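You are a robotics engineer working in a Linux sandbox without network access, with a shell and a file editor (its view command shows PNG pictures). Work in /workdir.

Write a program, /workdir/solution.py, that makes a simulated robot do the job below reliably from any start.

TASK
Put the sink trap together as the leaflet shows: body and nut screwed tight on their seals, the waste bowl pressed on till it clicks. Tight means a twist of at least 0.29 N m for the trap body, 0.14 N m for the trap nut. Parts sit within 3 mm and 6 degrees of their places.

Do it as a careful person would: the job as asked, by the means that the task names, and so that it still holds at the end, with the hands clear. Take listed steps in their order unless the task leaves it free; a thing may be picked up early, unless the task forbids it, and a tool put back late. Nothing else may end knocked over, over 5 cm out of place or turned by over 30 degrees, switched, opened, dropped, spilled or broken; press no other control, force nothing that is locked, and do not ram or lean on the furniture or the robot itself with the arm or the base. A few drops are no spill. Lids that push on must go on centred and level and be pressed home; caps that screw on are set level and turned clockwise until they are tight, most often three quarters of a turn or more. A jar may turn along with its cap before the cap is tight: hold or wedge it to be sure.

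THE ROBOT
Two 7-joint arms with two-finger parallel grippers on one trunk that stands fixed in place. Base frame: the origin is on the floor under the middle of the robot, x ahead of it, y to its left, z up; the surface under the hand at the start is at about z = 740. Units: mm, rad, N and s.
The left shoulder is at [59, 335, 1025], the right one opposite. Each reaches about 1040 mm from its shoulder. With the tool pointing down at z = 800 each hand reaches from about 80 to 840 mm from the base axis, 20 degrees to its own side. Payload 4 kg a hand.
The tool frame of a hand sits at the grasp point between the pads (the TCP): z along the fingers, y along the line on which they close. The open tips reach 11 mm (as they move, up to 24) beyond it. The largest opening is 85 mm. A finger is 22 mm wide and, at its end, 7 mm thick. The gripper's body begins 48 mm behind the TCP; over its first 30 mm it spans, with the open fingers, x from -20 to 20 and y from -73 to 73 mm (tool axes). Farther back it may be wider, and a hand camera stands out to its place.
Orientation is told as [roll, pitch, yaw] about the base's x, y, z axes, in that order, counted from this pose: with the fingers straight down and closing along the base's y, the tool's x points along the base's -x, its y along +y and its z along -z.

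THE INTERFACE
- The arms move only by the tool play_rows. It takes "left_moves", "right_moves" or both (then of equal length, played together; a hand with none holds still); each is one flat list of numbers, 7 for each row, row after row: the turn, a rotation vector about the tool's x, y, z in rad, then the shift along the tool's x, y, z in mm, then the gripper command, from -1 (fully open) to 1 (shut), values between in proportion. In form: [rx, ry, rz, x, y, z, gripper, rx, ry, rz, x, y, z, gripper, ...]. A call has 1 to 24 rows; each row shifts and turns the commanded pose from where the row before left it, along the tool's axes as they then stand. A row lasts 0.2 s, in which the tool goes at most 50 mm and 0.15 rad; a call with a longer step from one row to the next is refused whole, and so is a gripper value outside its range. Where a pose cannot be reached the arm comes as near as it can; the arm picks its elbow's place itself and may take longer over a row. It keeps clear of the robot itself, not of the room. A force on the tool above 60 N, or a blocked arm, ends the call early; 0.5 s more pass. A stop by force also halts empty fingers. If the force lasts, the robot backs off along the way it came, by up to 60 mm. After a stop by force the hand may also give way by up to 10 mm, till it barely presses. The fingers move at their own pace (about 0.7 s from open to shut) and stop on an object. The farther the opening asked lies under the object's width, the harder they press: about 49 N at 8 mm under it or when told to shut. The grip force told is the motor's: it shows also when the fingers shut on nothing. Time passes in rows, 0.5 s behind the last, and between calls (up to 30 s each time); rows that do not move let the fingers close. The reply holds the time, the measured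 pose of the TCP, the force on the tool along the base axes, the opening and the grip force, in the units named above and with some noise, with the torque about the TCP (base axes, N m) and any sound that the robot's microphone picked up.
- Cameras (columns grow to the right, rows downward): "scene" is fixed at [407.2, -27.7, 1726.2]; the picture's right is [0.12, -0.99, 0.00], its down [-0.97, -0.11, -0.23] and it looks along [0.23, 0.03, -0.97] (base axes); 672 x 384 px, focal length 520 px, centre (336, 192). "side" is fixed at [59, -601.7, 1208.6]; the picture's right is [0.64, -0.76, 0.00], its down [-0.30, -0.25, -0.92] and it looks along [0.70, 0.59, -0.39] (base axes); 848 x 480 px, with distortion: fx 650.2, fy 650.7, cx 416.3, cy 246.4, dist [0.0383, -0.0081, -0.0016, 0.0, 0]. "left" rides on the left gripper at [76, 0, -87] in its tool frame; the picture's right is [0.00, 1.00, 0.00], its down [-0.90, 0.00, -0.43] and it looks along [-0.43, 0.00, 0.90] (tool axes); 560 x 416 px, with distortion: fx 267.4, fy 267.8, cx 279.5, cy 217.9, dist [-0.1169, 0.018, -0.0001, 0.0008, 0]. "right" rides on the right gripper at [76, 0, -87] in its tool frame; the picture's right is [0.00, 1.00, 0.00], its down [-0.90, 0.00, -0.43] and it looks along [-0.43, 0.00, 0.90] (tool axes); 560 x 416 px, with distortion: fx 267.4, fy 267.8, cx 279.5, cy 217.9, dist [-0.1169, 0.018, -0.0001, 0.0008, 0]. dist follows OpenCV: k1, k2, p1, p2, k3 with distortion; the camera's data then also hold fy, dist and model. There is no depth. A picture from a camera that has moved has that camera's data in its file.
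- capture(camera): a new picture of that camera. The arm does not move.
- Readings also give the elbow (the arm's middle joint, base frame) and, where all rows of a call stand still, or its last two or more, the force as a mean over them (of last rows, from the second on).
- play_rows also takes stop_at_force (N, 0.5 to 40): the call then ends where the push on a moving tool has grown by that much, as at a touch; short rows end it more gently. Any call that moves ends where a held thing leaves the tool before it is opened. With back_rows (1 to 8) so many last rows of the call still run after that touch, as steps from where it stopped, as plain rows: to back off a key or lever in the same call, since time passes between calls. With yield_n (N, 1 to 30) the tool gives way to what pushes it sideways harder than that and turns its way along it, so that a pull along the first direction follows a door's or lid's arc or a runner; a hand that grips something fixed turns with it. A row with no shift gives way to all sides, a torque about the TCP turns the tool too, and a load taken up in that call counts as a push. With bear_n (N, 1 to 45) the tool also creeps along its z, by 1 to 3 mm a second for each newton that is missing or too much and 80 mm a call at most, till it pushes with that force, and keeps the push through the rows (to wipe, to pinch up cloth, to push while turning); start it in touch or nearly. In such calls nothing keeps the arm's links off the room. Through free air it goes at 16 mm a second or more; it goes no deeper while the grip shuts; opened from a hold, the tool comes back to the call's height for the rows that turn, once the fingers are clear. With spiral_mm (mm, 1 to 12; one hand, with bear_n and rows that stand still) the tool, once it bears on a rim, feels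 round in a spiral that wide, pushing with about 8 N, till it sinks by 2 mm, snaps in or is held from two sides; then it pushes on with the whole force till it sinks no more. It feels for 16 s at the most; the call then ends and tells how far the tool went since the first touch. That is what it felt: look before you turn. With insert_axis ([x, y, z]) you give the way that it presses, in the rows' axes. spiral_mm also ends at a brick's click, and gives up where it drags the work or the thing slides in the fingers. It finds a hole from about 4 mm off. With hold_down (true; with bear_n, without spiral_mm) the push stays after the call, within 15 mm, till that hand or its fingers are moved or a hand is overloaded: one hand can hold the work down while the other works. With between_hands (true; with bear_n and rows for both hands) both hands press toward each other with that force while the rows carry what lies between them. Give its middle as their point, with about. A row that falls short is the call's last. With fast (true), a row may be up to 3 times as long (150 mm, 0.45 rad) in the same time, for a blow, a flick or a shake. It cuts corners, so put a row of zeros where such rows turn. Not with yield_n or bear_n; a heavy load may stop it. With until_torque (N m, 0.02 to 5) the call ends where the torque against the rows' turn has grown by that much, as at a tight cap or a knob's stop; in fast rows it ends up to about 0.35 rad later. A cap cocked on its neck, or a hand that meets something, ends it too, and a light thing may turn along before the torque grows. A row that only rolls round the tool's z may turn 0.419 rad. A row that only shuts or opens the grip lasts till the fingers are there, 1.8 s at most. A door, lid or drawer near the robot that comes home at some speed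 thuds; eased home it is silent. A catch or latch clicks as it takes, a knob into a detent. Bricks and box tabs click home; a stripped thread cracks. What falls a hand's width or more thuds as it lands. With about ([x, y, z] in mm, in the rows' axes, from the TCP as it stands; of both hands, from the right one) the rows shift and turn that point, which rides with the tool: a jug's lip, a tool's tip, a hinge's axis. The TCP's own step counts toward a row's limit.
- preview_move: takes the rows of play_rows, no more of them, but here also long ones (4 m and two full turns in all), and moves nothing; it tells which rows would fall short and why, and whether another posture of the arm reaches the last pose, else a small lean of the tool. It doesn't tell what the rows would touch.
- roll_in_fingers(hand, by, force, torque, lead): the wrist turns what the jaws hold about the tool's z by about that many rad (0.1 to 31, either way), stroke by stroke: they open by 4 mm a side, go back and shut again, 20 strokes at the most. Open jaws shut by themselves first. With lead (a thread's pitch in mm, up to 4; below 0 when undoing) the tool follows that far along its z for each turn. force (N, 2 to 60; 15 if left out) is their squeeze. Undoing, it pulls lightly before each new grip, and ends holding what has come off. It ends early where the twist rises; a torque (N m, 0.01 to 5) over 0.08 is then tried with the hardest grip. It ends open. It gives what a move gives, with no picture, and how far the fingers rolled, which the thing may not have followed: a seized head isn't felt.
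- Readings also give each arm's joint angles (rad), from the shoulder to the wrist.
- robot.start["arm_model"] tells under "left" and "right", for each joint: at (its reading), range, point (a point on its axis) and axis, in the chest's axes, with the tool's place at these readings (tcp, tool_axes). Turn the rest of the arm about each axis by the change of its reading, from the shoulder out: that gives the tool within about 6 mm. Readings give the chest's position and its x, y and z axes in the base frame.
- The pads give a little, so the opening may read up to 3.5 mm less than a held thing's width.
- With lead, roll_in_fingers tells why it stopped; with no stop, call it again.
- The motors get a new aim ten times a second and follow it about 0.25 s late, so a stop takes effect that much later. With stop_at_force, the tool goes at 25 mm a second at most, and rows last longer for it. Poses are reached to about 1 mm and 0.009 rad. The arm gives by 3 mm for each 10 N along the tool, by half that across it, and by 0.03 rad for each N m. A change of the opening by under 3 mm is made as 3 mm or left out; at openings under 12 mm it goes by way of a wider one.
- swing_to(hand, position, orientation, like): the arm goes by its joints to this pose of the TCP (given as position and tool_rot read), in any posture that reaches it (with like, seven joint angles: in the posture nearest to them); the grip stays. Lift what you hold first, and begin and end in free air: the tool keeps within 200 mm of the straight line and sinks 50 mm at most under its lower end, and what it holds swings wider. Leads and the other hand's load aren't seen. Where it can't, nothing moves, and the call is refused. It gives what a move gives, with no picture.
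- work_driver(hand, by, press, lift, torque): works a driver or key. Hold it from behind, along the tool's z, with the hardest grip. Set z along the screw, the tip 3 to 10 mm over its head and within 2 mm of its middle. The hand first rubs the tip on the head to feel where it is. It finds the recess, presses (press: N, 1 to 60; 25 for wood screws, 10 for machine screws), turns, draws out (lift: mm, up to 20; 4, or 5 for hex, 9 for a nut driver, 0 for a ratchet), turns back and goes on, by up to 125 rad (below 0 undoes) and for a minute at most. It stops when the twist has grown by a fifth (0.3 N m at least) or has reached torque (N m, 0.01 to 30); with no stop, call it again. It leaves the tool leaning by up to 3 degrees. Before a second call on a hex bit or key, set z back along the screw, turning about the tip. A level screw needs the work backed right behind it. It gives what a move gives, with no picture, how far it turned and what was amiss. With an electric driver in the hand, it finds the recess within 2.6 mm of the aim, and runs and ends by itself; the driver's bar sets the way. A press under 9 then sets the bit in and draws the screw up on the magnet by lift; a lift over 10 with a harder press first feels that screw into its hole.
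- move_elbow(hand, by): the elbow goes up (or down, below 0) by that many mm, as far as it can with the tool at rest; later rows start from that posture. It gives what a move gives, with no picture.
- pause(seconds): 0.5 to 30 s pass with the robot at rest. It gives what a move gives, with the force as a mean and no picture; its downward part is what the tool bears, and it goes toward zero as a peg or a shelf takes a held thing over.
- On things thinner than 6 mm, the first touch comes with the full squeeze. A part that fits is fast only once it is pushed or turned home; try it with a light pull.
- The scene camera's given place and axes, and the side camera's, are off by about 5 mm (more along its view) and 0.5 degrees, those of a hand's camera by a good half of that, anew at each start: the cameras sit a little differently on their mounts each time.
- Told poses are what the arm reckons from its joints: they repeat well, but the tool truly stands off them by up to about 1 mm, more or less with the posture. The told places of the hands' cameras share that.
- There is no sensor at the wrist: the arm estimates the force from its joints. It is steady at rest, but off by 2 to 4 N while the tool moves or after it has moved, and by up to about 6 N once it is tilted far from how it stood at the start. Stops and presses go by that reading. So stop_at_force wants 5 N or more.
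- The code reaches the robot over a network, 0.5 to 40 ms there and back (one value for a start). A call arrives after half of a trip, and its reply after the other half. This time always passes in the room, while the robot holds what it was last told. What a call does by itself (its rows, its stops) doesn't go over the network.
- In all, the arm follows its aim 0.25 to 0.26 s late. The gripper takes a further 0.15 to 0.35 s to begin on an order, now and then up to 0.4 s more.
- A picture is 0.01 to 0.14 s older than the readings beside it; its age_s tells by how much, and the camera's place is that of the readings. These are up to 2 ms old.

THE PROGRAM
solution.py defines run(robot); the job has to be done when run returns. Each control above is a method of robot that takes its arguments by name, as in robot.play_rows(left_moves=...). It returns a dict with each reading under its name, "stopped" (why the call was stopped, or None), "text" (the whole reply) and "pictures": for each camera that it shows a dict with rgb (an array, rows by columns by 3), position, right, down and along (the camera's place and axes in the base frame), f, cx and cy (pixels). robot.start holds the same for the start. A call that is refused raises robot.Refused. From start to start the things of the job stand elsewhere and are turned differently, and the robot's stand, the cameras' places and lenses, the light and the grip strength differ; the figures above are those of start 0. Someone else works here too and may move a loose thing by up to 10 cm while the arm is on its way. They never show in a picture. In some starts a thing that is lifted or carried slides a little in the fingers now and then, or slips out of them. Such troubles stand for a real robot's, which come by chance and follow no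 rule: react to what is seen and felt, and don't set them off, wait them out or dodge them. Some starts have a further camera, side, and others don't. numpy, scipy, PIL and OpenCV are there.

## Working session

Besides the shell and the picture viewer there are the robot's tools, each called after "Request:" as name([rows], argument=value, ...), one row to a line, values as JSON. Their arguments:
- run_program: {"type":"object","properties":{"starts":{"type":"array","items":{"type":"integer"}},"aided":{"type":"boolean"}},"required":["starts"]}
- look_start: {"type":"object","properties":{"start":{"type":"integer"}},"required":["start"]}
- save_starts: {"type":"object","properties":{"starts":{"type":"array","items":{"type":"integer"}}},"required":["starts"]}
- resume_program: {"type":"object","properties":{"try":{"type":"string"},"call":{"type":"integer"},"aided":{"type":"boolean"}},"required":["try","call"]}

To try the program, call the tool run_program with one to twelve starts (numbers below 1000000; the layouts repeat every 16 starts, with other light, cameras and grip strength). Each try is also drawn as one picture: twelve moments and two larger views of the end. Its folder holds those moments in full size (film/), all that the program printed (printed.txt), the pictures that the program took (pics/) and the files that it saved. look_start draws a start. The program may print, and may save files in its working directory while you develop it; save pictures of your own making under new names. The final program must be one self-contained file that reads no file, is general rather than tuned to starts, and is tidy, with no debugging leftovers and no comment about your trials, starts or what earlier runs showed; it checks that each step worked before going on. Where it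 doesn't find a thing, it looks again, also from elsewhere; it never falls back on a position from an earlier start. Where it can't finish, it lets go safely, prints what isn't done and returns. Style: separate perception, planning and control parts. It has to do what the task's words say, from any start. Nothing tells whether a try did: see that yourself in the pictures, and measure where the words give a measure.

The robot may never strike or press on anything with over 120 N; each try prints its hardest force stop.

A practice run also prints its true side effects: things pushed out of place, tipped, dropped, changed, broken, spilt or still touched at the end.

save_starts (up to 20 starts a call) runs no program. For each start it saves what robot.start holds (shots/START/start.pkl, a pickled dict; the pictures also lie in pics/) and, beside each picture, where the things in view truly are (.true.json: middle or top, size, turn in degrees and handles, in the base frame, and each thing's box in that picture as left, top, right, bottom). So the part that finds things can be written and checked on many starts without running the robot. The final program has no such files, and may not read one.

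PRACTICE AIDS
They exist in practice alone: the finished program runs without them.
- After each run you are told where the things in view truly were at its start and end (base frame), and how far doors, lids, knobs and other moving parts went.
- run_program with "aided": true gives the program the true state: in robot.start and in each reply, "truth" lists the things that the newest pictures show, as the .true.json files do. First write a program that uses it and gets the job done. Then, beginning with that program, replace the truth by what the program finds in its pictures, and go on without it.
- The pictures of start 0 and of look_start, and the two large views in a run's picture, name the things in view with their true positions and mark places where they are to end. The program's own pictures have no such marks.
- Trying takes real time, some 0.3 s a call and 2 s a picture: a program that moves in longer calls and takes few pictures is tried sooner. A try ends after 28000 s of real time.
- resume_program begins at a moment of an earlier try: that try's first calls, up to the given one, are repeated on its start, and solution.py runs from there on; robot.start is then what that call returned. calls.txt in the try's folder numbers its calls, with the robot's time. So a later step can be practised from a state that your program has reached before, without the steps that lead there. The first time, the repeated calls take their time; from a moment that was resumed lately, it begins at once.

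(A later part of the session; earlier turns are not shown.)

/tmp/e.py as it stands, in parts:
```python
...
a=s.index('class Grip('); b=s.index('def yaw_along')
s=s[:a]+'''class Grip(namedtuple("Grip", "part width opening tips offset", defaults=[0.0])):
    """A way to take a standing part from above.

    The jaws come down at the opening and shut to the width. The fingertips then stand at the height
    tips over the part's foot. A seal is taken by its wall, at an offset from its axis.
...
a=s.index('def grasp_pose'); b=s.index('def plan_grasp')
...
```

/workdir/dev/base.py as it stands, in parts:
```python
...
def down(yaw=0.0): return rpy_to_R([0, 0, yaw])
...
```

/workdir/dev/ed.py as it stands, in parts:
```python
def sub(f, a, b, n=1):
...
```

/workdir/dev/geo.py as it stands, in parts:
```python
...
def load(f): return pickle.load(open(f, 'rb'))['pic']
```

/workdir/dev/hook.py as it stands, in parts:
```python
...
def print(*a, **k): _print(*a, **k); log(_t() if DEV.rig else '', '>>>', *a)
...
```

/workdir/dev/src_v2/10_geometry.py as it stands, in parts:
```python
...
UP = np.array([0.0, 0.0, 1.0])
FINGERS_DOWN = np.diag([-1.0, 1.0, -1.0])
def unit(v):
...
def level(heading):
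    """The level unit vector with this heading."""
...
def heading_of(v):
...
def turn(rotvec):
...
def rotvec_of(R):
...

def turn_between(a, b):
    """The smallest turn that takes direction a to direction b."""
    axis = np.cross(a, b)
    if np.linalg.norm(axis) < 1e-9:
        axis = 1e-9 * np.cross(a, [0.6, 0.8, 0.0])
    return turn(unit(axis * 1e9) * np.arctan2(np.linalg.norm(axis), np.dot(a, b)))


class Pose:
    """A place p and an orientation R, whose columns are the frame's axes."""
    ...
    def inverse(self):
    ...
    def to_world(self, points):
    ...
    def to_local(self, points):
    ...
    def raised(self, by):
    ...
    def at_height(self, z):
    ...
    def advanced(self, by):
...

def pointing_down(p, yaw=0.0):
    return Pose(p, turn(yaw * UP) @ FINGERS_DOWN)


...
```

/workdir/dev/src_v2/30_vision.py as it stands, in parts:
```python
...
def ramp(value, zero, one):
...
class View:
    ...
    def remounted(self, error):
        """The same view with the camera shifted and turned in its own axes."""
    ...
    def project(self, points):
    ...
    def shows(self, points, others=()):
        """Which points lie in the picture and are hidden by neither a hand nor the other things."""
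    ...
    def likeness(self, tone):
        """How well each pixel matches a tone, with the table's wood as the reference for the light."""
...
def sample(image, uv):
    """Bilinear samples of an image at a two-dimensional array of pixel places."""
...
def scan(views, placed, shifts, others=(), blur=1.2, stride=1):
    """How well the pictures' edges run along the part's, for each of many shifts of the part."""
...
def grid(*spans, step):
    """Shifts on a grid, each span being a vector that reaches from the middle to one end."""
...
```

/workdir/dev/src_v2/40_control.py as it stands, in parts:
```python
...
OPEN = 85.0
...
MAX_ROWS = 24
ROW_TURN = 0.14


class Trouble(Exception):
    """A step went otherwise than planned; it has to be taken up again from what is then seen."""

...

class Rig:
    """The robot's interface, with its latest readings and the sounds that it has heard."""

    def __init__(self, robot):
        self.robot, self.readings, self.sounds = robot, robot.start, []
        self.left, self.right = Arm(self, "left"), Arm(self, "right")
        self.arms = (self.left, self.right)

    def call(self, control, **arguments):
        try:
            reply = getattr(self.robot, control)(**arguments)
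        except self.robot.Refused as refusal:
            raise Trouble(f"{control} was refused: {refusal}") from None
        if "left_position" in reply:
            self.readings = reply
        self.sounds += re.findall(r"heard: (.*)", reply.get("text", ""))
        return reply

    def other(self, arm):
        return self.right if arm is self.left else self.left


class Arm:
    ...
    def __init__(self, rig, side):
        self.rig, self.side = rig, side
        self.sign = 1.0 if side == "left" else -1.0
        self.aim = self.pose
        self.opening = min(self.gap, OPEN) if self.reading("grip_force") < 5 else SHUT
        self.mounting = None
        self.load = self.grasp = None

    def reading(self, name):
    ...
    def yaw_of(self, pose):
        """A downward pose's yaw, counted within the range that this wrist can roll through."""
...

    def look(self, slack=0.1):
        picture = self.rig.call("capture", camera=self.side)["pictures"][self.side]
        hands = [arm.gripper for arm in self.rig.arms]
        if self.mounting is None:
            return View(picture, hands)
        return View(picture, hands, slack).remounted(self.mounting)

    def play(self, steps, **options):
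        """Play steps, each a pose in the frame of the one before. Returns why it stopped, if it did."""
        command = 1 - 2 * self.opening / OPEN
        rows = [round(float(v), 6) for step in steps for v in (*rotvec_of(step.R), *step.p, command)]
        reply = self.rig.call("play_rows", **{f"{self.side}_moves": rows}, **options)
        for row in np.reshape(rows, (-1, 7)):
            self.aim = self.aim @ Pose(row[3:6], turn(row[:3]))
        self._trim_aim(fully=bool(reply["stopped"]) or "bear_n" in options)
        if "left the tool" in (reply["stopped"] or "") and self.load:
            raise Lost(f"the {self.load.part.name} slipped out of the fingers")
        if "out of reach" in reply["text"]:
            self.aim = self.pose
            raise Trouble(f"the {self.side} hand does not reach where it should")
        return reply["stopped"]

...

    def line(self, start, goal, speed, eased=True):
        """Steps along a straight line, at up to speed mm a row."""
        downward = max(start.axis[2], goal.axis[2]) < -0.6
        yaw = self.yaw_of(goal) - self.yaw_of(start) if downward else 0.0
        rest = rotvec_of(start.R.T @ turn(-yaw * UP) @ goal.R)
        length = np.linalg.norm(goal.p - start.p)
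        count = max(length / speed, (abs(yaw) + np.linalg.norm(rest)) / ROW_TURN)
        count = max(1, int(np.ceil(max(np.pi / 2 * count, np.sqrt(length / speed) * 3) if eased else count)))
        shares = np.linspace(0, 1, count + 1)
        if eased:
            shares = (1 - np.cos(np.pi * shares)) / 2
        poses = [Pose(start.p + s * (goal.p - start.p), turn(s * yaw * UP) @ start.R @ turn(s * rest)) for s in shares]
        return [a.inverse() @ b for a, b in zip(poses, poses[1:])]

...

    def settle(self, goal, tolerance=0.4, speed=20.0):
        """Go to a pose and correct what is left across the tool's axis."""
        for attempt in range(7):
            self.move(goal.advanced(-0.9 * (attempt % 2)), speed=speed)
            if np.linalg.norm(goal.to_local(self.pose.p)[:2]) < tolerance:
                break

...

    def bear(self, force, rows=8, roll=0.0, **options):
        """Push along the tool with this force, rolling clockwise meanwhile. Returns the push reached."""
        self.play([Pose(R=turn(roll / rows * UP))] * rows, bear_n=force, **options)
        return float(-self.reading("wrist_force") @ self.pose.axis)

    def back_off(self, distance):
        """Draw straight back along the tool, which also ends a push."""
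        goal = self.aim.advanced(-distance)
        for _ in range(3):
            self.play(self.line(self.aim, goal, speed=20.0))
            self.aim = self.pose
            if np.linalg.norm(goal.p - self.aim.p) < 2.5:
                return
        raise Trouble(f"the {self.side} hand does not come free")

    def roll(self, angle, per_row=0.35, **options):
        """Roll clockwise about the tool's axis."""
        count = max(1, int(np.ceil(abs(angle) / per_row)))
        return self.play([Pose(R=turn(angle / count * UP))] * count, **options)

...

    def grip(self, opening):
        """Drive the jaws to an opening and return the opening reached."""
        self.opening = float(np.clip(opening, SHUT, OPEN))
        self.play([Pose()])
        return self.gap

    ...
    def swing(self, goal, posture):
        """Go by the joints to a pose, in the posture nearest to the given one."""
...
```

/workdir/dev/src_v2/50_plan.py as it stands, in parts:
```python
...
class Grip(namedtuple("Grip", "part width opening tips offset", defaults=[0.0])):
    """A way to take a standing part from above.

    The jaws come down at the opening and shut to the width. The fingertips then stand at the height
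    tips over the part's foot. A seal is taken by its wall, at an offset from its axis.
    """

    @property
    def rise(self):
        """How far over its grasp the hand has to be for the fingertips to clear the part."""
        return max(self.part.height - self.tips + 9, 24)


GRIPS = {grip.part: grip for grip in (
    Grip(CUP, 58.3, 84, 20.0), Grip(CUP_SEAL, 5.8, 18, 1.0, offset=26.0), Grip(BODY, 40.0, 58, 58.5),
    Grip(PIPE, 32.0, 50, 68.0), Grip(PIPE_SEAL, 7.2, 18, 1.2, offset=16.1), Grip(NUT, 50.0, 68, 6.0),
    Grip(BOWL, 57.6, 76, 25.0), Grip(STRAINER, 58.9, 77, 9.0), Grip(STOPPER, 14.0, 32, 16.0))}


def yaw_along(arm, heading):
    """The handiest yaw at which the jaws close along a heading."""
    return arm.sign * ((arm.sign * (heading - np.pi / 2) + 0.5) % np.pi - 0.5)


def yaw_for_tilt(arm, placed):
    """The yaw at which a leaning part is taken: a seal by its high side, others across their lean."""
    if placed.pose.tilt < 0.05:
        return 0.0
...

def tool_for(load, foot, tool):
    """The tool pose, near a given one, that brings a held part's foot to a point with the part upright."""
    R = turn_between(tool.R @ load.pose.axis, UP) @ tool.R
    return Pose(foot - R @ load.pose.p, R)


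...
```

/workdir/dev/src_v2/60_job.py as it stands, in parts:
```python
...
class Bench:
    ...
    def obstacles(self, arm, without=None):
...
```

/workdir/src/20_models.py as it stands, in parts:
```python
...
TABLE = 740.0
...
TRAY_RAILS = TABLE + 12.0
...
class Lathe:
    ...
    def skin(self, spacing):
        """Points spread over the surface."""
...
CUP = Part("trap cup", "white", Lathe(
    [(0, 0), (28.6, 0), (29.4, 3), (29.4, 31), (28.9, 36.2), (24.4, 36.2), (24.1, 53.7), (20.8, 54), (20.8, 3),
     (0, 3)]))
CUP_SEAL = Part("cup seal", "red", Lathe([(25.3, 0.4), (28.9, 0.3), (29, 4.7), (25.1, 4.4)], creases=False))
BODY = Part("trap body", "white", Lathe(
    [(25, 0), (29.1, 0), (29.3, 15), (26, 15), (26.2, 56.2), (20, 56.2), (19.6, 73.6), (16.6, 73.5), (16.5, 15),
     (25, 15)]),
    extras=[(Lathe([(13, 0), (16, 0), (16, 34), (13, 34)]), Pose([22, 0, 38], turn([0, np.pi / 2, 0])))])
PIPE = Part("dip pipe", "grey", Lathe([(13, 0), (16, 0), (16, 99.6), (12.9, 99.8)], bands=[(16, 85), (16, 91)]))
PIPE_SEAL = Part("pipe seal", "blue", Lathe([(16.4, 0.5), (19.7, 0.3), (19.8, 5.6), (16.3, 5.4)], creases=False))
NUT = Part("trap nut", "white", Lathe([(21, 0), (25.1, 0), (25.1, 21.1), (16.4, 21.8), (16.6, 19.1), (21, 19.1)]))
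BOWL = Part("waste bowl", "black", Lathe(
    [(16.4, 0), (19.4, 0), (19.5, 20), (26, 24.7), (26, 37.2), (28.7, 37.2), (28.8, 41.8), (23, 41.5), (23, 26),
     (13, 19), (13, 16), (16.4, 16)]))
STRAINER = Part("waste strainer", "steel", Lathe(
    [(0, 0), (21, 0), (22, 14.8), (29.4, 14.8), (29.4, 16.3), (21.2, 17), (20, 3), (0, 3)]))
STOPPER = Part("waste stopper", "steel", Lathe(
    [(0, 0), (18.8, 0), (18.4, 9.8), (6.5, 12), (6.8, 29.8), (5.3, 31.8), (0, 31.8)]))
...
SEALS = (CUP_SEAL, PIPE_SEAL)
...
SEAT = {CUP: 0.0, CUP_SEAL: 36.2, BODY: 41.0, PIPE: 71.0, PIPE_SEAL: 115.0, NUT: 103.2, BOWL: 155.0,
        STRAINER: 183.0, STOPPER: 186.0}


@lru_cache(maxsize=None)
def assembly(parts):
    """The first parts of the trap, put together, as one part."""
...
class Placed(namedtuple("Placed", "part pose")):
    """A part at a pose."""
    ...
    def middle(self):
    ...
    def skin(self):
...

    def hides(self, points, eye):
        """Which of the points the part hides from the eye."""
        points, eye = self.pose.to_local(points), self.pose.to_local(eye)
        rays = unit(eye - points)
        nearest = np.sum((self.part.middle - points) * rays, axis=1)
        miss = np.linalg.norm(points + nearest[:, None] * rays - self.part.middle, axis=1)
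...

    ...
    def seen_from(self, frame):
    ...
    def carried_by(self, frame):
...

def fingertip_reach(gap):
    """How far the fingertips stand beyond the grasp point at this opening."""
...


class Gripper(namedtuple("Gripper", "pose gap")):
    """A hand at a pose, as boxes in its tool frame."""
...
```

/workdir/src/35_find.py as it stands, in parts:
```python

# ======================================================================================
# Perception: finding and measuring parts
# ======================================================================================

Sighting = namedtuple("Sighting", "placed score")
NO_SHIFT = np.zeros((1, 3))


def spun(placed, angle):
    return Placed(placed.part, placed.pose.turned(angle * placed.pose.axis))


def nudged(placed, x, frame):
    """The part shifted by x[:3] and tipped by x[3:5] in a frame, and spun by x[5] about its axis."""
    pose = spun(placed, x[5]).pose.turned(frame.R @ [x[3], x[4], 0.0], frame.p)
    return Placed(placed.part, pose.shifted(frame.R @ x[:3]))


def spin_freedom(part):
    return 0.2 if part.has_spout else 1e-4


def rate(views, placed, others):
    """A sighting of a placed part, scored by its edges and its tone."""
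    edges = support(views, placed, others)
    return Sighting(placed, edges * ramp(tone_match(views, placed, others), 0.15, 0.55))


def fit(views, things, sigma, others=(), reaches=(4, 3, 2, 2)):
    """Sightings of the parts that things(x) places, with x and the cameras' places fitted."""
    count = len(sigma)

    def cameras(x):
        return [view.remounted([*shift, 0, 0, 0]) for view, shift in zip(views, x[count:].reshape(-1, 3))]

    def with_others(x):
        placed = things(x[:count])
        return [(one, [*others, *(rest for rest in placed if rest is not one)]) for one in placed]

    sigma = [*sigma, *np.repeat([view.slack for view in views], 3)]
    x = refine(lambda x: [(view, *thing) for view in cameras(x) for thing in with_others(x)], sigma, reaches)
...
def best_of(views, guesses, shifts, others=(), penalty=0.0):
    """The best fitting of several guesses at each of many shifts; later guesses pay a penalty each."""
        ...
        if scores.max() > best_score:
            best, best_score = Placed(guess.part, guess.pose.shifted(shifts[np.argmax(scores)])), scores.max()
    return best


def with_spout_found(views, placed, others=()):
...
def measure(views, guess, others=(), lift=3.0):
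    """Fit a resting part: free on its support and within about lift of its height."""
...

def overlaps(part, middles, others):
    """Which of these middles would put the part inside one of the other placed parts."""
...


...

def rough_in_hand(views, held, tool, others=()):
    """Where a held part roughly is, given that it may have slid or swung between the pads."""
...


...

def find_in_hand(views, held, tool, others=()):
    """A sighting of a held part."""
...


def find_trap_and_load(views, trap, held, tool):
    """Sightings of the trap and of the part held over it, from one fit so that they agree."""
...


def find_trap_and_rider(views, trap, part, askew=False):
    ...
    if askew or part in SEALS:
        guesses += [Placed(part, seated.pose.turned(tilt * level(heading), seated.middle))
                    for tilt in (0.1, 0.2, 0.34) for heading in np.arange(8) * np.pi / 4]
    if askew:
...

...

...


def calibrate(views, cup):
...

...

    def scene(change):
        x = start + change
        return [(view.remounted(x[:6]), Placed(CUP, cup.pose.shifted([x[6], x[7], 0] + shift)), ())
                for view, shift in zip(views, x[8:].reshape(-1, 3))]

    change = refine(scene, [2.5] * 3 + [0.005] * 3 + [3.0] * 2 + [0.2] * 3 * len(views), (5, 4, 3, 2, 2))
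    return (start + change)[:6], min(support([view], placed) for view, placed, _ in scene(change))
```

Request:
run_program(starts=[8], aided=true)

```text
start 8: the program ran to its end; ended at 100 s after 34 calls; force stops 0; side effects: none; picture: runs/039_start8/film.png
truly, at the start (base frame, mm): trap cup middle [632.0, -28.0, 767.0], turned -149.0 degrees; cup seal middle [571.0, 191.0, 754.0], turned -109.0 degrees; dip pipe middle [661.0, 145.0, 794.0], turned -109.0 degrees; pipe seal middle [602.0, 282.0, 755.0], turned -109.0 degrees; waste strainer middle [678.0, -195.0, 752.0], turned -85.0 degrees; waste stopper middle [590.0, -297.0, 760.0], turned -85.0 degrees; trap body middle [684.0, 237.0, 781.0], turned -109.0 degrees; trap nut middle [583.0, -201.0, 755.0], turned -85.0 degrees; waste bowl middle [686.0, -287.0, 765.0], turned -85.0 degrees; parts tray middle [632.0, 221.0, 746.0], turned -109.0 degrees; parts tray middle [634.0, -245.0, 746.0], turned -85.0 degrees
truly, at the end (base frame, mm): trap cup middle [632.0, -28.0, 767.0], turned -149.0 degrees; cup seal middle [571.0, 191.0, 754.0], turned -109.0 degrees; dip pipe middle [661.0, 145.0, 794.0], turned -109.0 degrees; pipe seal middle [602.0, 282.0, 755.0], turned -109.0 degrees; waste strainer middle [678.0, -195.0, 752.0], turned -85.0 degrees; waste stopper middle [590.0, -297.0, 760.0], turned -85.0 degrees; trap body middle [684.0, 237.0, 781.0], turned -109.0 degrees; trap nut middle [583.0, -201.0, 755.0], turned -85.0 degrees; waste bowl middle [686.0, -287.0, 765.0], turned -85.0 degrees; parts tray middle [634.0, -245.0, 746.0], turned -85.0 degrees; parts tray middle [632.0, 221.0, 746.0], turned -109.0 degrees
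s': {}}
{'stopped': None, 'text': 'right hand would fall short: row 1 (row 1: the arm would meet the other arm; short by 49.0 mm and 0.0 rad; no clear posture reaches the last pose from here; it does with the tool turned by [0.262, 0.0, 0.0] rad about the base axes)', 'right hand would fall short': 'row 1 (row 1: the arm would meet the other arm; short by 49.0 mm and 0.0 rad; no clear posture reaches the last pose from here; it does with the tool turned by [0.262, 0.0, 0.0] rad about the base axes)', 'pictures': {}}
left 0.9 [-1.09, 1.09, -0.82, 2.11, -0.15, 0.6, 2.15] [ 226.2  661.1 1225.1] [375.9 270.4 799.2] [ 0.2 -4.7  0.9]
left 0 [0.1, 0.48, -0.1, 2.25, 0.11, 0.4, 1.28] [ 254.9  314.8 1396.9] [375.3 269.8 799.8] [ 1.  -0.4 -0.6]
left -0.7 [0.94, 0.78, 0.36, 2.0, 0.4, 0.86, 0.62] [ 242.    91.9 1321. ] [375.4 270.2 800.3] [ 0.3 -1.8 -1.2]
left 0 [0.12, 0.48, -0.08, 2.25, 0.1, 0.41, 1.29] [ 254.1  311.8 1398. ] [375.2 270.4 800.5] [ 0.6 -1.9 -2.2]
left 0.9 [-1.07, 1.07, -0.8, 2.12, -0.18, 0.6, 2.19] [ 229.1  655.9 1230. ] [375.6 269.9 800.2] [ 0.3 -1.6  0.6]
left 0 [0.12, 0.48, -0.08, 2.24, 0.09, 0.42, 1.29] [ 255.   310.9 1397. ] [375.7 269.9 800.2] [ 0.2 -2.4 -0.8]
spin 0 [0.42, 0.63, -0.52, 1.57, 0.34, 1.04, 2.11] [419.9  -0.7 900.3] 29.6
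spin 1.5 [0.43, 0.62, -0.5, 1.57, 0.32, 1.03, 0.63] [420.   -0.  899.6] 34.6
spin 3.0 [0.43, 0.62, -0.49, 1.57, 0.32, 1.03, -0.87] [420.1  -0.4 900. ] 39.6
spin 0 [0.42, 0.62, -0.52, 1.57, 0.34, 1.03, 2.11] [420.   -0.  899.9] 49.0
right 0.9 [-1.09, 1.08, -0.83, 2.12, -0.14, 0.59, 2.15] [ 225.  -661.1 1226. ] [ 374.7 -270.4  800.4] [-0.5 -1.9  2.1]
right 0 [0.11, 0.48, -0.09, 2.24, 0.12, 0.42, 1.27] [ 255. -313. 1397.] [ 375.1 -270.9  800.6] [ 0.  -1.3  0. ]
right -0.7 [0.93, 0.78, 0.35, 2.01, 0.41, 0.86, 0.61] [ 242.1  -93.  1321. ] [ 374.6 -269.9  799.9] [-0.1 -1.  -0.3]
right 0 [0.11, 0.48, -0.09, 2.25, 0.1, 0.41, 1.29] [ 255.1 -313.8 1396.9] [ 374.7 -270.   800.3] [-1.1 -0.7 -1.9]
right 0.9 [-1.08, 1.07, -0.81, 2.12, -0.18, 0.59, 2.18] [ 227.  -657.9 1229. ] [ 374.6 -269.8  799.8] [-0.3 -2.8  1. ]
right 0 [0.12, 0.48, -0.08, 2.25, 0.09, 0.41, 1.3] [ 254.9 -311.9 1397.1] [ 375.1 -269.7  800. ] [ 0.5 -2.7  0.8]
spin 0 [0.42, 0.62, -0.51, 1.57, 0.34, 1.03, 2.1] [419.8   0.2 899.8] 76.8
spin 1.5 [0.44, 0.62, -0.49, 1.57, 0.32, 1.03, 0.62] [420.4   0.1 900. ] 81.8
spin 3.0 [0.44, 0.62, -0.48, 1.57, 0.32, 1.03, -0.86] [420.    0.1 900.2] 86.8
spin 0 [0.42, 0.63, -0.52, 1.57, 0.34, 1.03, 2.11] [419.7   0.4 899.9] 96.2
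```

```bash
cd /workdir; head -3 runs/039_start8/printed.txt | cut -c1-700; python3 - <<'E'
exec(open('/workdir/dev/vt.py').read())
import json
# table edges and tray extents over layouts
for s in range(16):
    T=json.load(open(glob.glob(f'shots/{s}/*scene*.true.json')[0] if glob.glob(f'shots/{s}/*scene*.true.json') else glob.glob(f'shots/{s}/pics/*scene*.true.json')[0]))
    T=T if isinstance(T,list) else T.get('things',T)
    print(s,[(t['centre'][:2],t['size'][:2],t['yaw']) for t in T if 'tray' in t['name']])
E
```

```text
{'stopped': None, 'text': 'every row is in reach', 'every row is in reach': '', 'pictures': {}}
{'stopped': None, 'text': 'right hand would fall short: row 2 (row 2: joint 4, 7 at its end (1 is at the shoulder); short by 82.0 mm and 0.663 rad; no clear posture reaches the last pose from here)', 'right hand would fall short': 'row 2 (row 2: joint 4, 7 at its end (1 is at the shoulder); short by 82.0 mm and 0.663 rad; no clear posture reaches the last pose from here)', 'pictures': {}}
{'stopped': None, 'text': 'right hand would fall short: row 2 (row 2: joint 4 at its end (1 is at the shoulder); short by 54.0 mm and 0.436 rad; no clear posture reaches the last pose from here; it does with the tool turned by [-0.332, 0.0, -0.419] rad about the base axes)', 'right hand would fall short': 'row 2 (row 2: joint 4 at its end (1 is at the shoulder); short by 54.0 mm and 0.436 rad; no clear posture reaches the last pose from here; it does with the tool turned by [-0.332, 0.0, -0.419] rad about the base axes)', 'pictures': {}}
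0 [([648.0, 187.0], [200.0, 200.0], -92.0), ([650.0, -289.0], [200.0, 200.0], -96.0)]
1 [([583.0, -327.0], [200.0, 200.0], -93.0), ([598.0, 129.0], [200.0, 200.0], -86.0)]
2 [([638.0, 200.0], [200.0, 200.0], -105.0), ([644.0, -247.0], [200.0, 200.0], -83.0)]
3 [([635.0, -175.0], [200.0, 200.0], -90.0), ([635.0, 275.0], [200.0, 200.0], -90.0)]
4 [([638.0, -219.0], [200.0, 200.0], -91.0), ([655.0, 261.0], [200.0, 200.0], -77.0)]
5 [([639.0, -247.0], [200.0, 200.0], -90.0), ([644.0, 219.0], [200.0, 200.0], -86.0)]
6 [([647.0, -357.0], [200.0, 200.0], -81.0), ([654.0, 132.0], [200.0, 200.0], -78.0)]
7 [([656.0, 208.0], [200.0, 200.0], -105.0), ([635.0, -225.0], [200.0, 200.0], -90.0)]
8 [([632.0, 221.0], [200.0, 200.0], -109.0), ([634.0, -245.0], [200.0, 200.0], -85.0)]
9 [([583.0, 325.0], [200.0, 200.0], -77.0), ([583.0, -156.0], [200.0, 200.0], -97.0)]
10 [([640.0, -251.0], [200.0, 200.0], -84.0), ([655.0, 229.0], [200.0, 200.0], -98.0)]
11 [([699.0, 213.0], [200.0, 200.0], -95.0)]
12 [([638.0, 222.0], [200.0, 200.0], -109.0), ([637.0, -245.0], [200.0, 200.0], -103.0)]
13 [([635.0, -225.0], [200.0, 200.0], -90.0), ([630.0, 235.0], [200.0, 200.0], -87.0)]
14 [([696.0, 308.0], [200.0, 200.0], -105.0), ([692.0, -118.0], [200.0, 200.0], -80.0)]
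15 [([597.0, -349.0], [200.0, 200.0], -85.0), ([599.0, 123.0], [200.0, 200.0], -109.0)]
```

```bash
cd /workdir; python3 - <<'E'
exec(open('dev/ed.py').read())
# geometry
sub(10,'''def pointing_down(p, yaw=0.0):
    return Pose(p, turn(yaw * UP) @ FINGERS_DOWN)
''','''def pointing_down(p, yaw=0.0, pitch=0.0):
    """A tool pose with the fingers down; a positive pitch lifts the hand's camera."""
    return Pose(p, turn(yaw * UP) @ turn([0, pitch, 0]) @ FINGERS_DOWN)
''')
sub(10,'''def turn_between(a, b):''','''def angle_between(R, S):
    return float(np.linalg.norm(rotvec_of(R.T @ S)))


def turn_between(a, b):''')
# models
sub(20,'''        STRAINER: 183.0, STOPPER: 186.0}
''','''        STRAINER: 183.0, STOPPER: 186.0}
# The tilt at which a part lies on its side, and the tilt from which it safely rights itself.
SIDE_TILT = {CUP: 1.57, BODY: 1.64, PIPE: 1.57, NUT: 1.57, BOWL: 1.33, STRAINER: 1.3, STOPPER: 2.11}
STEADY_TILT = {CUP: 0.4, BODY: 0.3, PIPE: 0.1, NUT: 0.6, BOWL: 0.4, STRAINER: 0.7, STOPPER: 0.6}
''')
sub(20,'''    def hides(self, points, eye):
        """Which of the points the part hides from the eye."""''','''    @property
    def bottom(self):
        """The height of the part's lowest point."""
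        frames = [(lathe, self.pose @ pose) for lathe, pose in self.part.pieces]
        return min(frame.p[2] + np.min(lathe.outline @ [-np.sin(frame.tilt), np.cos(frame.tilt)])
                   for lathe, frame in frames)

    def shifted(self, by):
        return Placed(self.part, self.pose.shifted(by))

    def turned(self, rotvec):
        """Turned about its middle."""
        return Placed(self.part, self.pose.turned(rotvec, self.middle))

    def resting_on(self, point):
        """Shifted so that its middle is over a point, and its lowest point at that height."""
        return self.shifted(point - np.array([*self.middle[:2], self.bottom]))

    def hides(self, points, eye):
        """Which of the points the part hides from the eye."""''')
sub(20,'''def fingertip_reach(gap):''','''def rest_poses(part, floor, tumbled=False):
    """A part over the origin: standing on a floor, and if tumbled also upside down and lying every way."""
    turns = [np.eye(3)]
    if tumbled and part not in SEALS:
        turns += [turn([0, np.pi, 0])]
        turns += [turn(k * np.pi / 12 * UP) @ turn([0, SIDE_TILT[part], 0]) @ turn(np.pi / 2 * UP) for k in range(24)]
    return [Placed(part, Pose(R=R)).resting_on(floor * UP) for R in turns]


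def fingertip_reach(gap):''')

s=open('src/35_find.py').read()
i=s.index('def overlaps'); j=s.index('def rough_in_hand')
s=s[:i]+'''def find_leaning(views, guess, others=()):
    """A sighting of a part near a guess that may be off in its tilt, or be end for end."""
    shifts = grid([6, 0, 0], [0, 6, 0], [0, 0, 6], step=2.0) + 2 * UP
    starts = [guess] if guess.part in SEALS else [guess, guess.turned(np.pi * guess.pose.R[:, 0])]
    sightings = []
    for start in starts:
        tipped = [start.turned(start.pose.R @ level(k * np.pi / 4) * tilt) for tilt in (0.12, 0.3) for k in range(8)]
        rough = with_spout_found(views, best_of(views, [start, *tipped], shifts, others, penalty=0.001), others)
        frame, sigma = Pose(rough.middle, rough.pose.R), [3, 3, 3, 0.08, 0.08, spin_freedom(guess.part)]
        sightings += fit(views, lambda x: [nudged(rough, x, frame)], sigma, others)
    return max(sightings, key=lambda sighting: sighting.score)


def overlaps(part, middles, others):
    """Which of these middles would put the part inside one of the other placed parts."""
    inside = np.zeros(len(middles), bool)
    for other in others:
        inside |= np.linalg.norm((middles - other.middle)[:, :2], axis=1) < 0.8 * other.part.radius + 0.5 * part.radius
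    return inside


def peaks_in_cell(views, models, shifts, others):
    """For each placed model, its best score over the shifts and the model so shifted."""
    part, peaks = models[0].part, []
    shifts = shifts[~overlaps(part, models[0].middle + shifts, others)]
    for model in models if len(shifts) else ():
        probes = model.skin[::max(1, len(part.skin) // 30)] + shifts[:, None]
        tones = np.mean([sample(view.likeness(part.tone), view.project(probes)).mean(axis=(1, 2)) for view in views], 0)
        likely = tones > 0.3
        if likely.any():
            blur = 1.5 if len(models) < 3 else 2.2
            scores = scan(views, model, shifts[likely], blur=blur, stride=2) * ramp(tones[likely], 0.1, 0.6)
            peaks.append((scores.max(), model.shifted(shifts[likely][np.argmax(scores)]), views))
    return peaks


def search(views, models, bounds, others=(), keep=6, cell=20.0):
    """Sightings, best first, of a part that rests like one of the models within bounds (x0, x1, y0, y1)."""
    shifts, peaks = grid([cell, 0, 0], [0, cell, 0], step=2.0), []
    for x in np.arange(bounds[0] + cell, bounds[1] + cell, 2 * cell):
        for y in np.arange(bounds[2] + cell, bounds[3] + cell, 2 * cell):
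            here = [model.shifted([x, y, 0]) for model in models]
            probes = here[0].skin[::max(1, len(here[0].part.skin) // 30)]
            seeing = [view for view in views if view.shows(probes, others).mean() > 0.6]
            seeing = sorted(seeing, key=lambda view: np.linalg.norm(view.camera.p - here[0].middle))[:2]
            peaks += peaks_in_cell(seeing, here, shifts, others) if seeing else []
    chosen, sightings = [], []
    for _, placed, seeing in sorted(peaks, key=lambda peak: -peak[0]):
        if len(chosen) < keep and not any(alike(placed, earlier) for earlier in chosen):
            chosen.append(placed)
            sightings.append(sharpen(seeing, placed, others))
    return sorted(sightings, key=lambda sighting: -sighting.score)


def alike(a, b):
    return np.linalg.norm(a.middle - b.middle) < 14 and abs(a.pose.axis @ b.pose.axis) > 0.85


def sharpen(views, rough, others):
    """A sighting from a rough find; it counts for less the more of it other things hide."""
    if rough.pose.tilt < 0.1:
        sighting = measure(views, with_spout_found(views, rough, others), others)
    else:
        sighting = find_leaning(views, rough, others)
    free = np.mean([view.shows(sighting.placed.skin, others).mean() for view in views])
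    return Sighting(sighting.placed, sighting.score * ramp(free, 0.1, 0.7))


'''+s[j:]
i=s.index('def find_in_hand'); j=s.index('def find_trap_and_load')
s=s[:i]+s[j:]
s=s.replace("best, best_score = Placed(guess.part, guess.pose.shifted(shifts[np.argmax(scores)])), scores.max()","best, best_score = guess.shifted(shifts[np.argmax(scores)]), scores.max()")
s=s.replace("guesses += [Placed(part, seated.pose.turned(tilt * level(heading), seated.middle))\n                    for tilt in (0.1, 0.2, 0.34) for heading in np.arange(8) * np.pi / 4]","guesses += [seated.turned(tilt * level(k * np.pi / 4)) for tilt in (0.1, 0.2, 0.34) for k in range(8)]")
s=s.replace("return [(view.remounted(x[:6]), Placed(CUP, cup.pose.shifted([x[6], x[7], 0] + shift)), ())","return [(view.remounted(x[:6]), cup.shifted([x[6], x[7], 0] + shift), ())")
s=s.replace("[3.0] * 2 + [0.2] * 3 * len(views)","[3.0] * 2 + [0.3] * 3 * len(views)")
open('src/35_find.py','w').write(s)

# control
sub(40,'''ROW_TURN = 0.14
''','''ROW_TURN = 0.14
GIVE = 0.3
WRIST = 340.0
WRIST_RANGE = (300.0, 742.0)
''')
sub(40,'''class Rig:''','''class Misfit(Trouble):
    """A part sits wrongly on the trap, so that it has to be taken off and set on anew."""


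class Displaced(Trouble):
    """The trap does not stand where it stood."""


class Rig:''')
sub(40,'''        self.aim = self.pose
        self.opening = min''','''        self.shoulder = np.array([59.0, 335.0 * self.sign, 1025.0])
        self.aim = self.pose
        self.opening = min''')
sub(40,'''    def look(self, slack=0.1):''','''    def reaches(self, pose):
        return WRIST_RANGE[0] < np.linalg.norm(pose.advanced(-WRIST).p - self.shoulder) < WRIST_RANGE[1]

    def within_reach(self, pose):
        """A pose, drawn level toward the shoulder as far as it lies out of reach."""
        wrist = pose.advanced(-WRIST).p - self.shoulder
        excess = np.linalg.norm(wrist[:2]) - np.sqrt(WRIST_RANGE[1] ** 2 - wrist[2] ** 2)
        return pose.shifted(-max(excess, 0.0) * level(heading_of(wrist)))

    def can_pass(self, *goals):
        """Whether the arm, from its present posture, would get through these poses."""
        poses = [self.aim]
        for goal in goals:
            poses += [between(self, poses[-1], goal, 0.5), goal]
        steps = [a.inverse() @ b for a, b in zip(poses, poses[1:])]
        return "fall short" not in self.rig.call("preview_move", **self._rows(steps))["text"]

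    def look(self, slack=0.1):''')
sub(40,'''    def play(self, steps, **options):
        """Play steps, each a pose in the frame of the one before. Returns why it stopped, if it did."""
        command = 1 - 2 * self.opening / OPEN
        rows = [round(float(v), 6) for step in steps for v in (*rotvec_of(step.R), *step.p, command)]
        reply = self.rig.call("play_rows", **{f"{self.side}_moves": rows}, **options)
        for row in np.reshape(rows, (-1, 7)):
            self.aim = self.aim @ Pose(row[3:6], turn(row[:3]))
''','''    def _rows(self, steps):
        command = 1 - 2 * self.opening / OPEN
        return {f"{self.side}_moves": [float(v) for step in steps for v in (*rotvec_of(step.R), *step.p, command)]}

    def play(self, steps, **options):
        """Play steps, each a pose in the frame of the one before. Returns why it stopped, if it did."""
        reply = self.rig.call("play_rows", **self._rows(steps), **options)
        for step in steps:
            self.aim = self.aim @ step
''')
s=open('src/40_control.py').read()
i=s.index('    def line(self'); j=s.index('    def settle(')
s=s[:i]+'''    def turning(self, start, goal):
        """The turn from one pose to another: a yaw within the wrist's range, and the rest in tool axes."""
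        downward = max(start.axis[2], goal.axis[2]) < -0.6
        yaw = self.yaw_of(goal) - self.yaw_of(start) if downward else 0.0
        return yaw, rotvec_of(start.R.T @ turn(-yaw * UP) @ goal.R)

    def between(self, start, goal, share):
        """The pose at a share of the straight way from one pose to another."""
        yaw, rest = self.turning(start, goal)
        return Pose(start.p + share * (goal.p - start.p), turn(share * yaw * UP) @ start.R @ turn(share * rest))

    def line(self, start, goal, speed, eased=True):
        """Steps along a straight line, at up to speed mm a row."""
        yaw, rest = self.turning(start, goal)
        length = np.linalg.norm(goal.p - start.p)
        count = max(length / speed, (abs(yaw) + np.linalg.norm(rest)) / ROW_TURN)
        count = max(1, int(np.ceil(max(np.pi / 2 * count, np.sqrt(length / speed) * 3) if eased else count)))
        shares = np.linspace(0, 1, count + 1)
        if eased:
            shares = (1 - np.cos(np.pi * shares)) / 2
        poses = [self.between(start, goal, share) for share in shares]
        return [a.inverse() @ b for a, b in zip(poses, poses[1:])]

    def move(self, *goals, speed=45.0):
        """Go through free air by way of these poses, as far as they are in reach."""
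        goals = [self.within_reach(goal) for goal in goals]
        steps = [step for a, b in zip((self.aim, *goals), goals) for step in self.line(a, b, speed)]
        for batch in np.array_split(np.arange(len(steps)), np.ceil(len(steps) / MAX_ROWS)):
            stopped = self.play([steps[i] for i in batch])
            if stopped:
                raise Trouble(f"the {self.side} arm was stopped: {stopped}")

'''+s[j:]
s=s.replace("poses += [between(self, poses[-1], goal, 0.5), goal]","poses += [self.between(poses[-1], goal, 0.5), goal]")
i=s.index('    def bear('); j=s.index('    def roll(')
s=s[:i]+'''    def bear(self, force, rows=8, roll=0.0, **options):
        """Push along the tool with this force, rolling clockwise meanwhile."""
        self.play([Pose(R=turn(roll / rows * UP))] * rows, bear_n=force, **options)

    def back_off(self, distance):
        """Draw straight back along the tool, which also ends a push."""
        goal = self.within_reach(self.aim.advanced(-distance))
        for _ in range(5):
            push = -self.reading("wrist_force") @ self.pose.axis
            self.play(self.line(self.aim, goal.advanced(-GIVE * push if push > 8 else 0.0), speed=20.0))
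            self.aim = self.pose
            if goal.to_local(self.aim.p)[2] < 2.5:
                return
        raise Trouble(f"the {self.side} hand does not come free")

'''+s[j:]
s=s.replace('''    def grip(self, opening):''','''    def spin_to(self, yaw):
        """Roll by the last joint alone, so that the rest of the arm keeps its posture."""
        posture = self.reading("joint angles")
        posture[6] -= self.sign * (yaw - self.yaw_of(self.pose))
        self.swing(pointing_down(self.aim.p, yaw), posture)

    def grip(self, opening):''')
open('src/40_control.py','w').write(s)

s=open('src/50_plan.py').read()
tail=s[s.index('def tool_for'):]
s='''
# ======================================================================================
# Planning: grasps and routes
# ======================================================================================

WORK_SPOT = np.array([420.0, 0.0, TABLE])
PARKING_SPOT = np.array([385.0, 140.0, TABLE])
TURNING_SPOT = np.array([375.0, 270.0, TABLE])
HOVER_HEIGHT = TABLE + 150.0
CARRY_HEIGHT = TRAY_RAILS + 10.0
PITCH_RANGE = (-0.7, 0.9)
STROKE = 4.2


class Grip(namedtuple("Grip", "width opening tips offset", defaults=[0.0])):
    """How a part is held.

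    The jaws come in at the opening and shut to the width. The fingertips then stand at the height
    tips over the part's foot. A seal is taken by its wall, at an offset from its axis.
    """


GRIPS = {CUP: Grip(58.3, 84, 20.0), CUP_SEAL: Grip(5.8, 18, 1.0, offset=26.0), BODY: Grip(40.0, 58, 58.5),
         PIPE: Grip(32.0, 50, 68.0), PIPE_SEAL: Grip(7.2, 18, 1.2, offset=16.1), NUT: Grip(50.0, 68, 6.0),
         BOWL: Grip(57.6, 76, 25.0), STRAINER: Grip(58.9, 77, 9.0), STOPPER: Grip(14.0, 32, 16.0)}


class Grasp:
    """A hand's way onto a placed part at an orientation R. It is square if it comes along the part's axis."""

    def __init__(self, placed, R):
        self.placed, self.part, self.grip = placed, placed.part, GRIPS[placed.part]
        cosine = float(np.clip(-R[:, 2] @ placed.pose.axis, -1, 1))
        self.square = cosine > 0.99
        self.opening = self.grip.opening if self.square else min(2 * self.part.radius + 22, OPEN)
        pads = placed.pose.to_world((self.grip.tips + 11 * np.sqrt(1 - cosine ** 2) + 5 * cosine) * UP)
        self.pose = Pose(pads + self.grip.offset * R[:, 1], R).advanced(5 - fingertip_reach(self.grip.width))
        self.lifted = 0.0 if self.square else max(placed.bottom + 3 - self.outline()[:, 2].min(), 0.0)
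        self.pose = self.pose.raised(self.lifted)
        self.rise = max(fingertip_reach(self.opening) + 10 - self.pose.to_local(placed.skin)[:, 2].min(), 24.0)

    @property
    def approach(self):
        """The pose on the way in at which the fingertips are still clear of the part."""
        return self.pose.advanced(-self.rise)

    def outline(self):
        """Points on the hand, both open and shut."""
        return np.concatenate([Gripper(self.pose, gap).skin for gap in (self.opening, self.grip.width)])

    def holds(self, gap):
        """Whether shut jaws this far apart have the part between them."""
        return abs(gap - self.grip.width) < 2.8 if self.square else 8 < gap < self.opening - 6

    def load(self, tool):
        """The part in a tool's frame, as the pads centre and straighten it when they shut."""
        pose = self.placed.seen_from(tool).pose
        pads = pose.to_world(pose.to_local([0, 0, 15])[2] * UP)
        straight = rotvec_of(turn_between(pose.axis, unit(pose.axis * [1, 0, 1])))
        return Placed(self.part, pose.turned(straight, pads).shifted([0, -self.grip.offset - pads[1], 0]))

    def room(self, obstacles):
        """The least distance from the hand, on its way in, to the obstacles; zero if it cannot get in."""
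        points = self.outline()
        upper = points[self.pose.to_local(points)[:, 2] < -5]
        if self.lifted > 13 or points[:, 2].min() < self.placed.bottom - 0.5 or upper[:, 2].min() < TRAY_RAILS + 1:
            return 0.0
        if not self.square and clearance([Gripper(self.pose, self.opening)], [self.placed]) < 3:
            return 0.0
        way = (self.pose, self.approach, self.approach.raised(50), self.approach.raised(100))
        return clearance([Gripper(pose, self.opening) for pose in way], obstacles)


def grasp_from_above(placed, yaw):
    return Grasp(placed, pointing_down(UP, yaw).R)


def yaw_along(arm, heading):
    """The handiest yaw at which the jaws close along a heading."""
    return arm.sign * ((arm.sign * (heading - np.pi / 2) + 0.5) % np.pi - 0.5)


def clearance(bodies, obstacles):
    """The least distance from hands and parts to a list of other hands and parts."""
    centre = np.mean([body.pose.p for body in bodies], axis=0)
    points = np.concatenate([np.zeros((0, 3))] + [thing.skin for thing in obstacles])
    points = points[np.linalg.norm((points - centre)[:, :2], axis=1) < 260]
    return min(body.clearance(points) for body in bodies)


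def lifted_clear(pose, gap, obstacles, margin):
    """A hand's pose, raised as far as it takes to keep a margin from the obstacles."""
    while clearance([Gripper(pose, gap)], obstacles) < margin and pose.p[2] < TABLE + 300:
        pose = pose.raised(10.0)
    return pose


def grasp_orientations(arm, placed):
    """Tool orientations from above whose jaws close across a part's axis."""
    axis = placed.pose.axis
    if abs(axis[2]) > 0.8:
        lean = turn_between(UP, axis * np.sign(axis[2]))
        yield from (lean @ pointing_down(UP, arm.sign * yaw).R for yaw in np.arange(-0.4, 5.3, 0.2))
    for lean in (0.0, 0.3, 0.5, 0.69, 0.89) if placed.part not in SEALS else ():
        for k in range(16 if lean else 1):
            z = np.sin(lean) * level(heading_of(axis) + k * np.pi / 8) - np.cos(lean) * UP
            y = np.cross(z, axis)
            if np.linalg.norm(y) > 0.25 and abs(unit(y)[2]) < 0.35:
                yield from (np.column_stack([np.cross(side, z), side, z]) for side in (unit(y), -unit(y)))


def setting_down(load):
    """The tool's pitch at which a held part is set down, and the part's tilt then.

    It is stood upright if the wrist pitches that far, else laid on its side, else left upside down.
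    """
    lean = np.arctan2(load.pose.axis[0], -load.pose.axis[2])
    for tilt, slack in ((0.0, STEADY_TILT[load.part]), (SIDE_TILT[load.part], 0.3), (np.pi, np.pi)):
        pitch = float(np.clip(lean - np.sign(lean) * tilt, *PITCH_RANGE))
        if abs(abs(lean - pitch) - tilt) <= slack:
            return pitch, abs(lean - pitch)


def plan_grasps(arm, placed, obstacles, failed):
    """The grasps that are in reach and leave room round the hand, best first.

    Best are square grasps, then those from which the part can be set down most upright; ways that
    have failed at this place come last.
    """
    failed = [grasp for grasp in failed if np.linalg.norm(grasp.placed.middle - placed.middle) < 15]
    ranked = []
    for grasp in (Grasp(placed, R) for R in grasp_orientations(arm, placed)):
        yaw = arm.sign * arm.yaw_of(grasp.pose)
        in_reach = all(arm.reaches(pose) for pose in (grasp.pose, grasp.approach, grasp.pose.raised(20)))
        room = grasp.room(obstacles) if in_reach and -0.5 < yaw < 5.3 else 0.0
        if room > 1.5:
            merit = min(room, 12.0) - 1.5 * abs(yaw) - 5 * (np.pi - grasp.pose.tilt) - 0.3 * grasp.lifted
            merit += 20 if grasp.square else -20 * setting_down(grasp.load(grasp.pose))[1]
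            merit -= sum(30 * ramp(angle_between(grasp.pose.R, other.pose.R), 1.5, 0.0) for other in failed)
            ranked.append((merit, grasp))
    return [grasp for _, grasp in sorted(ranked, key=lambda pair: -pair[0])]


def plan_set_down(arm, things):
    """The tool pose that sets the held part on a free spot of the table, as upright as may be."""
    if arm.grasp.square:
        spot, tool = PARKING_SPOT, tool_for(arm.load, UP, pointing_down(UP))
    else:
        spot, tool = TURNING_SPOT, pointing_down(UP, arm.sign * np.pi / 2, setting_down(arm.load)[0])
    spots = [(spot + [0, step, 0]) * [1, arm.sign, 1] for step in (0, 70, 140)]
    spot = max(spots, key=lambda spot: min([100] + [np.linalg.norm((it.middle - spot)[:2]) for it in things]))
    held = arm.load.carried_by(tool)
    return tool.shifted(held.resting_on(spot).pose.p - held.pose.p)


def plan_route(arm, goal, lowest, obstacles, margin=10.0):
    """Poses that lead to a goal, no higher than the things on the way make necessary.

    The way is a staircase over the straight line, starting at the height lowest; it ends with
    a step down where the goal lies lower.
    """
    start = arm.aim
    yaw, rest = arm.turning(start, goal)
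    count = 2 + int(np.linalg.norm((goal.p - start.p)[:2]) / 15 + (abs(yaw) + np.linalg.norm(rest)) / 0.3)

    def room(pose):
        return clearance([Gripper(pose, arm.gap)] + ([arm.load.carried_by(pose)] if arm.load else []), obstacles)

    def on_line(share, z):
        return arm.between(start, goal, share).at_height(z)

    height, margin = max(lowest, start.p[2]), min(margin, room(goal) - 1)
    height += next((rise for rise in range(0, 90, 5) if room(on_line(0, height + rise)) >= margin), 0)
    margin = min(margin, room(on_line(0, height)))
    shares, corners = np.linspace(0, 1, count), [on_line(0, height)]
    for before, share in zip(shares, shares[1:]):
        if room(on_line(share, height)) >= margin:
            continue
        if goal.p[2] > height and np.linalg.norm((on_line(share, 0).p - goal.p)[:2]) < 130:
            needed = goal.p[2]
        else:
            needed = height
        ahead = shares[(shares >= share) & (shares <= share + 6 / count)]
        while min(room(on_line(s, needed)) for s in ahead) < margin and needed < TABLE + 330:
            needed += 15.0
        corners += [on_line(before, height), on_line(before, needed)]
        height = needed
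    corners += [on_line(1, height), goal]
    previous = [start, *corners]
    return [b for a, b in zip(previous, corners)
            if np.linalg.norm(a.p - b.p) > 1.0 or angle_between(a.R, b.R) > 0.02] or [goal]


'''+tail
open('src/50_plan.py','w').write(s)
E
```

```text
(no output)
```

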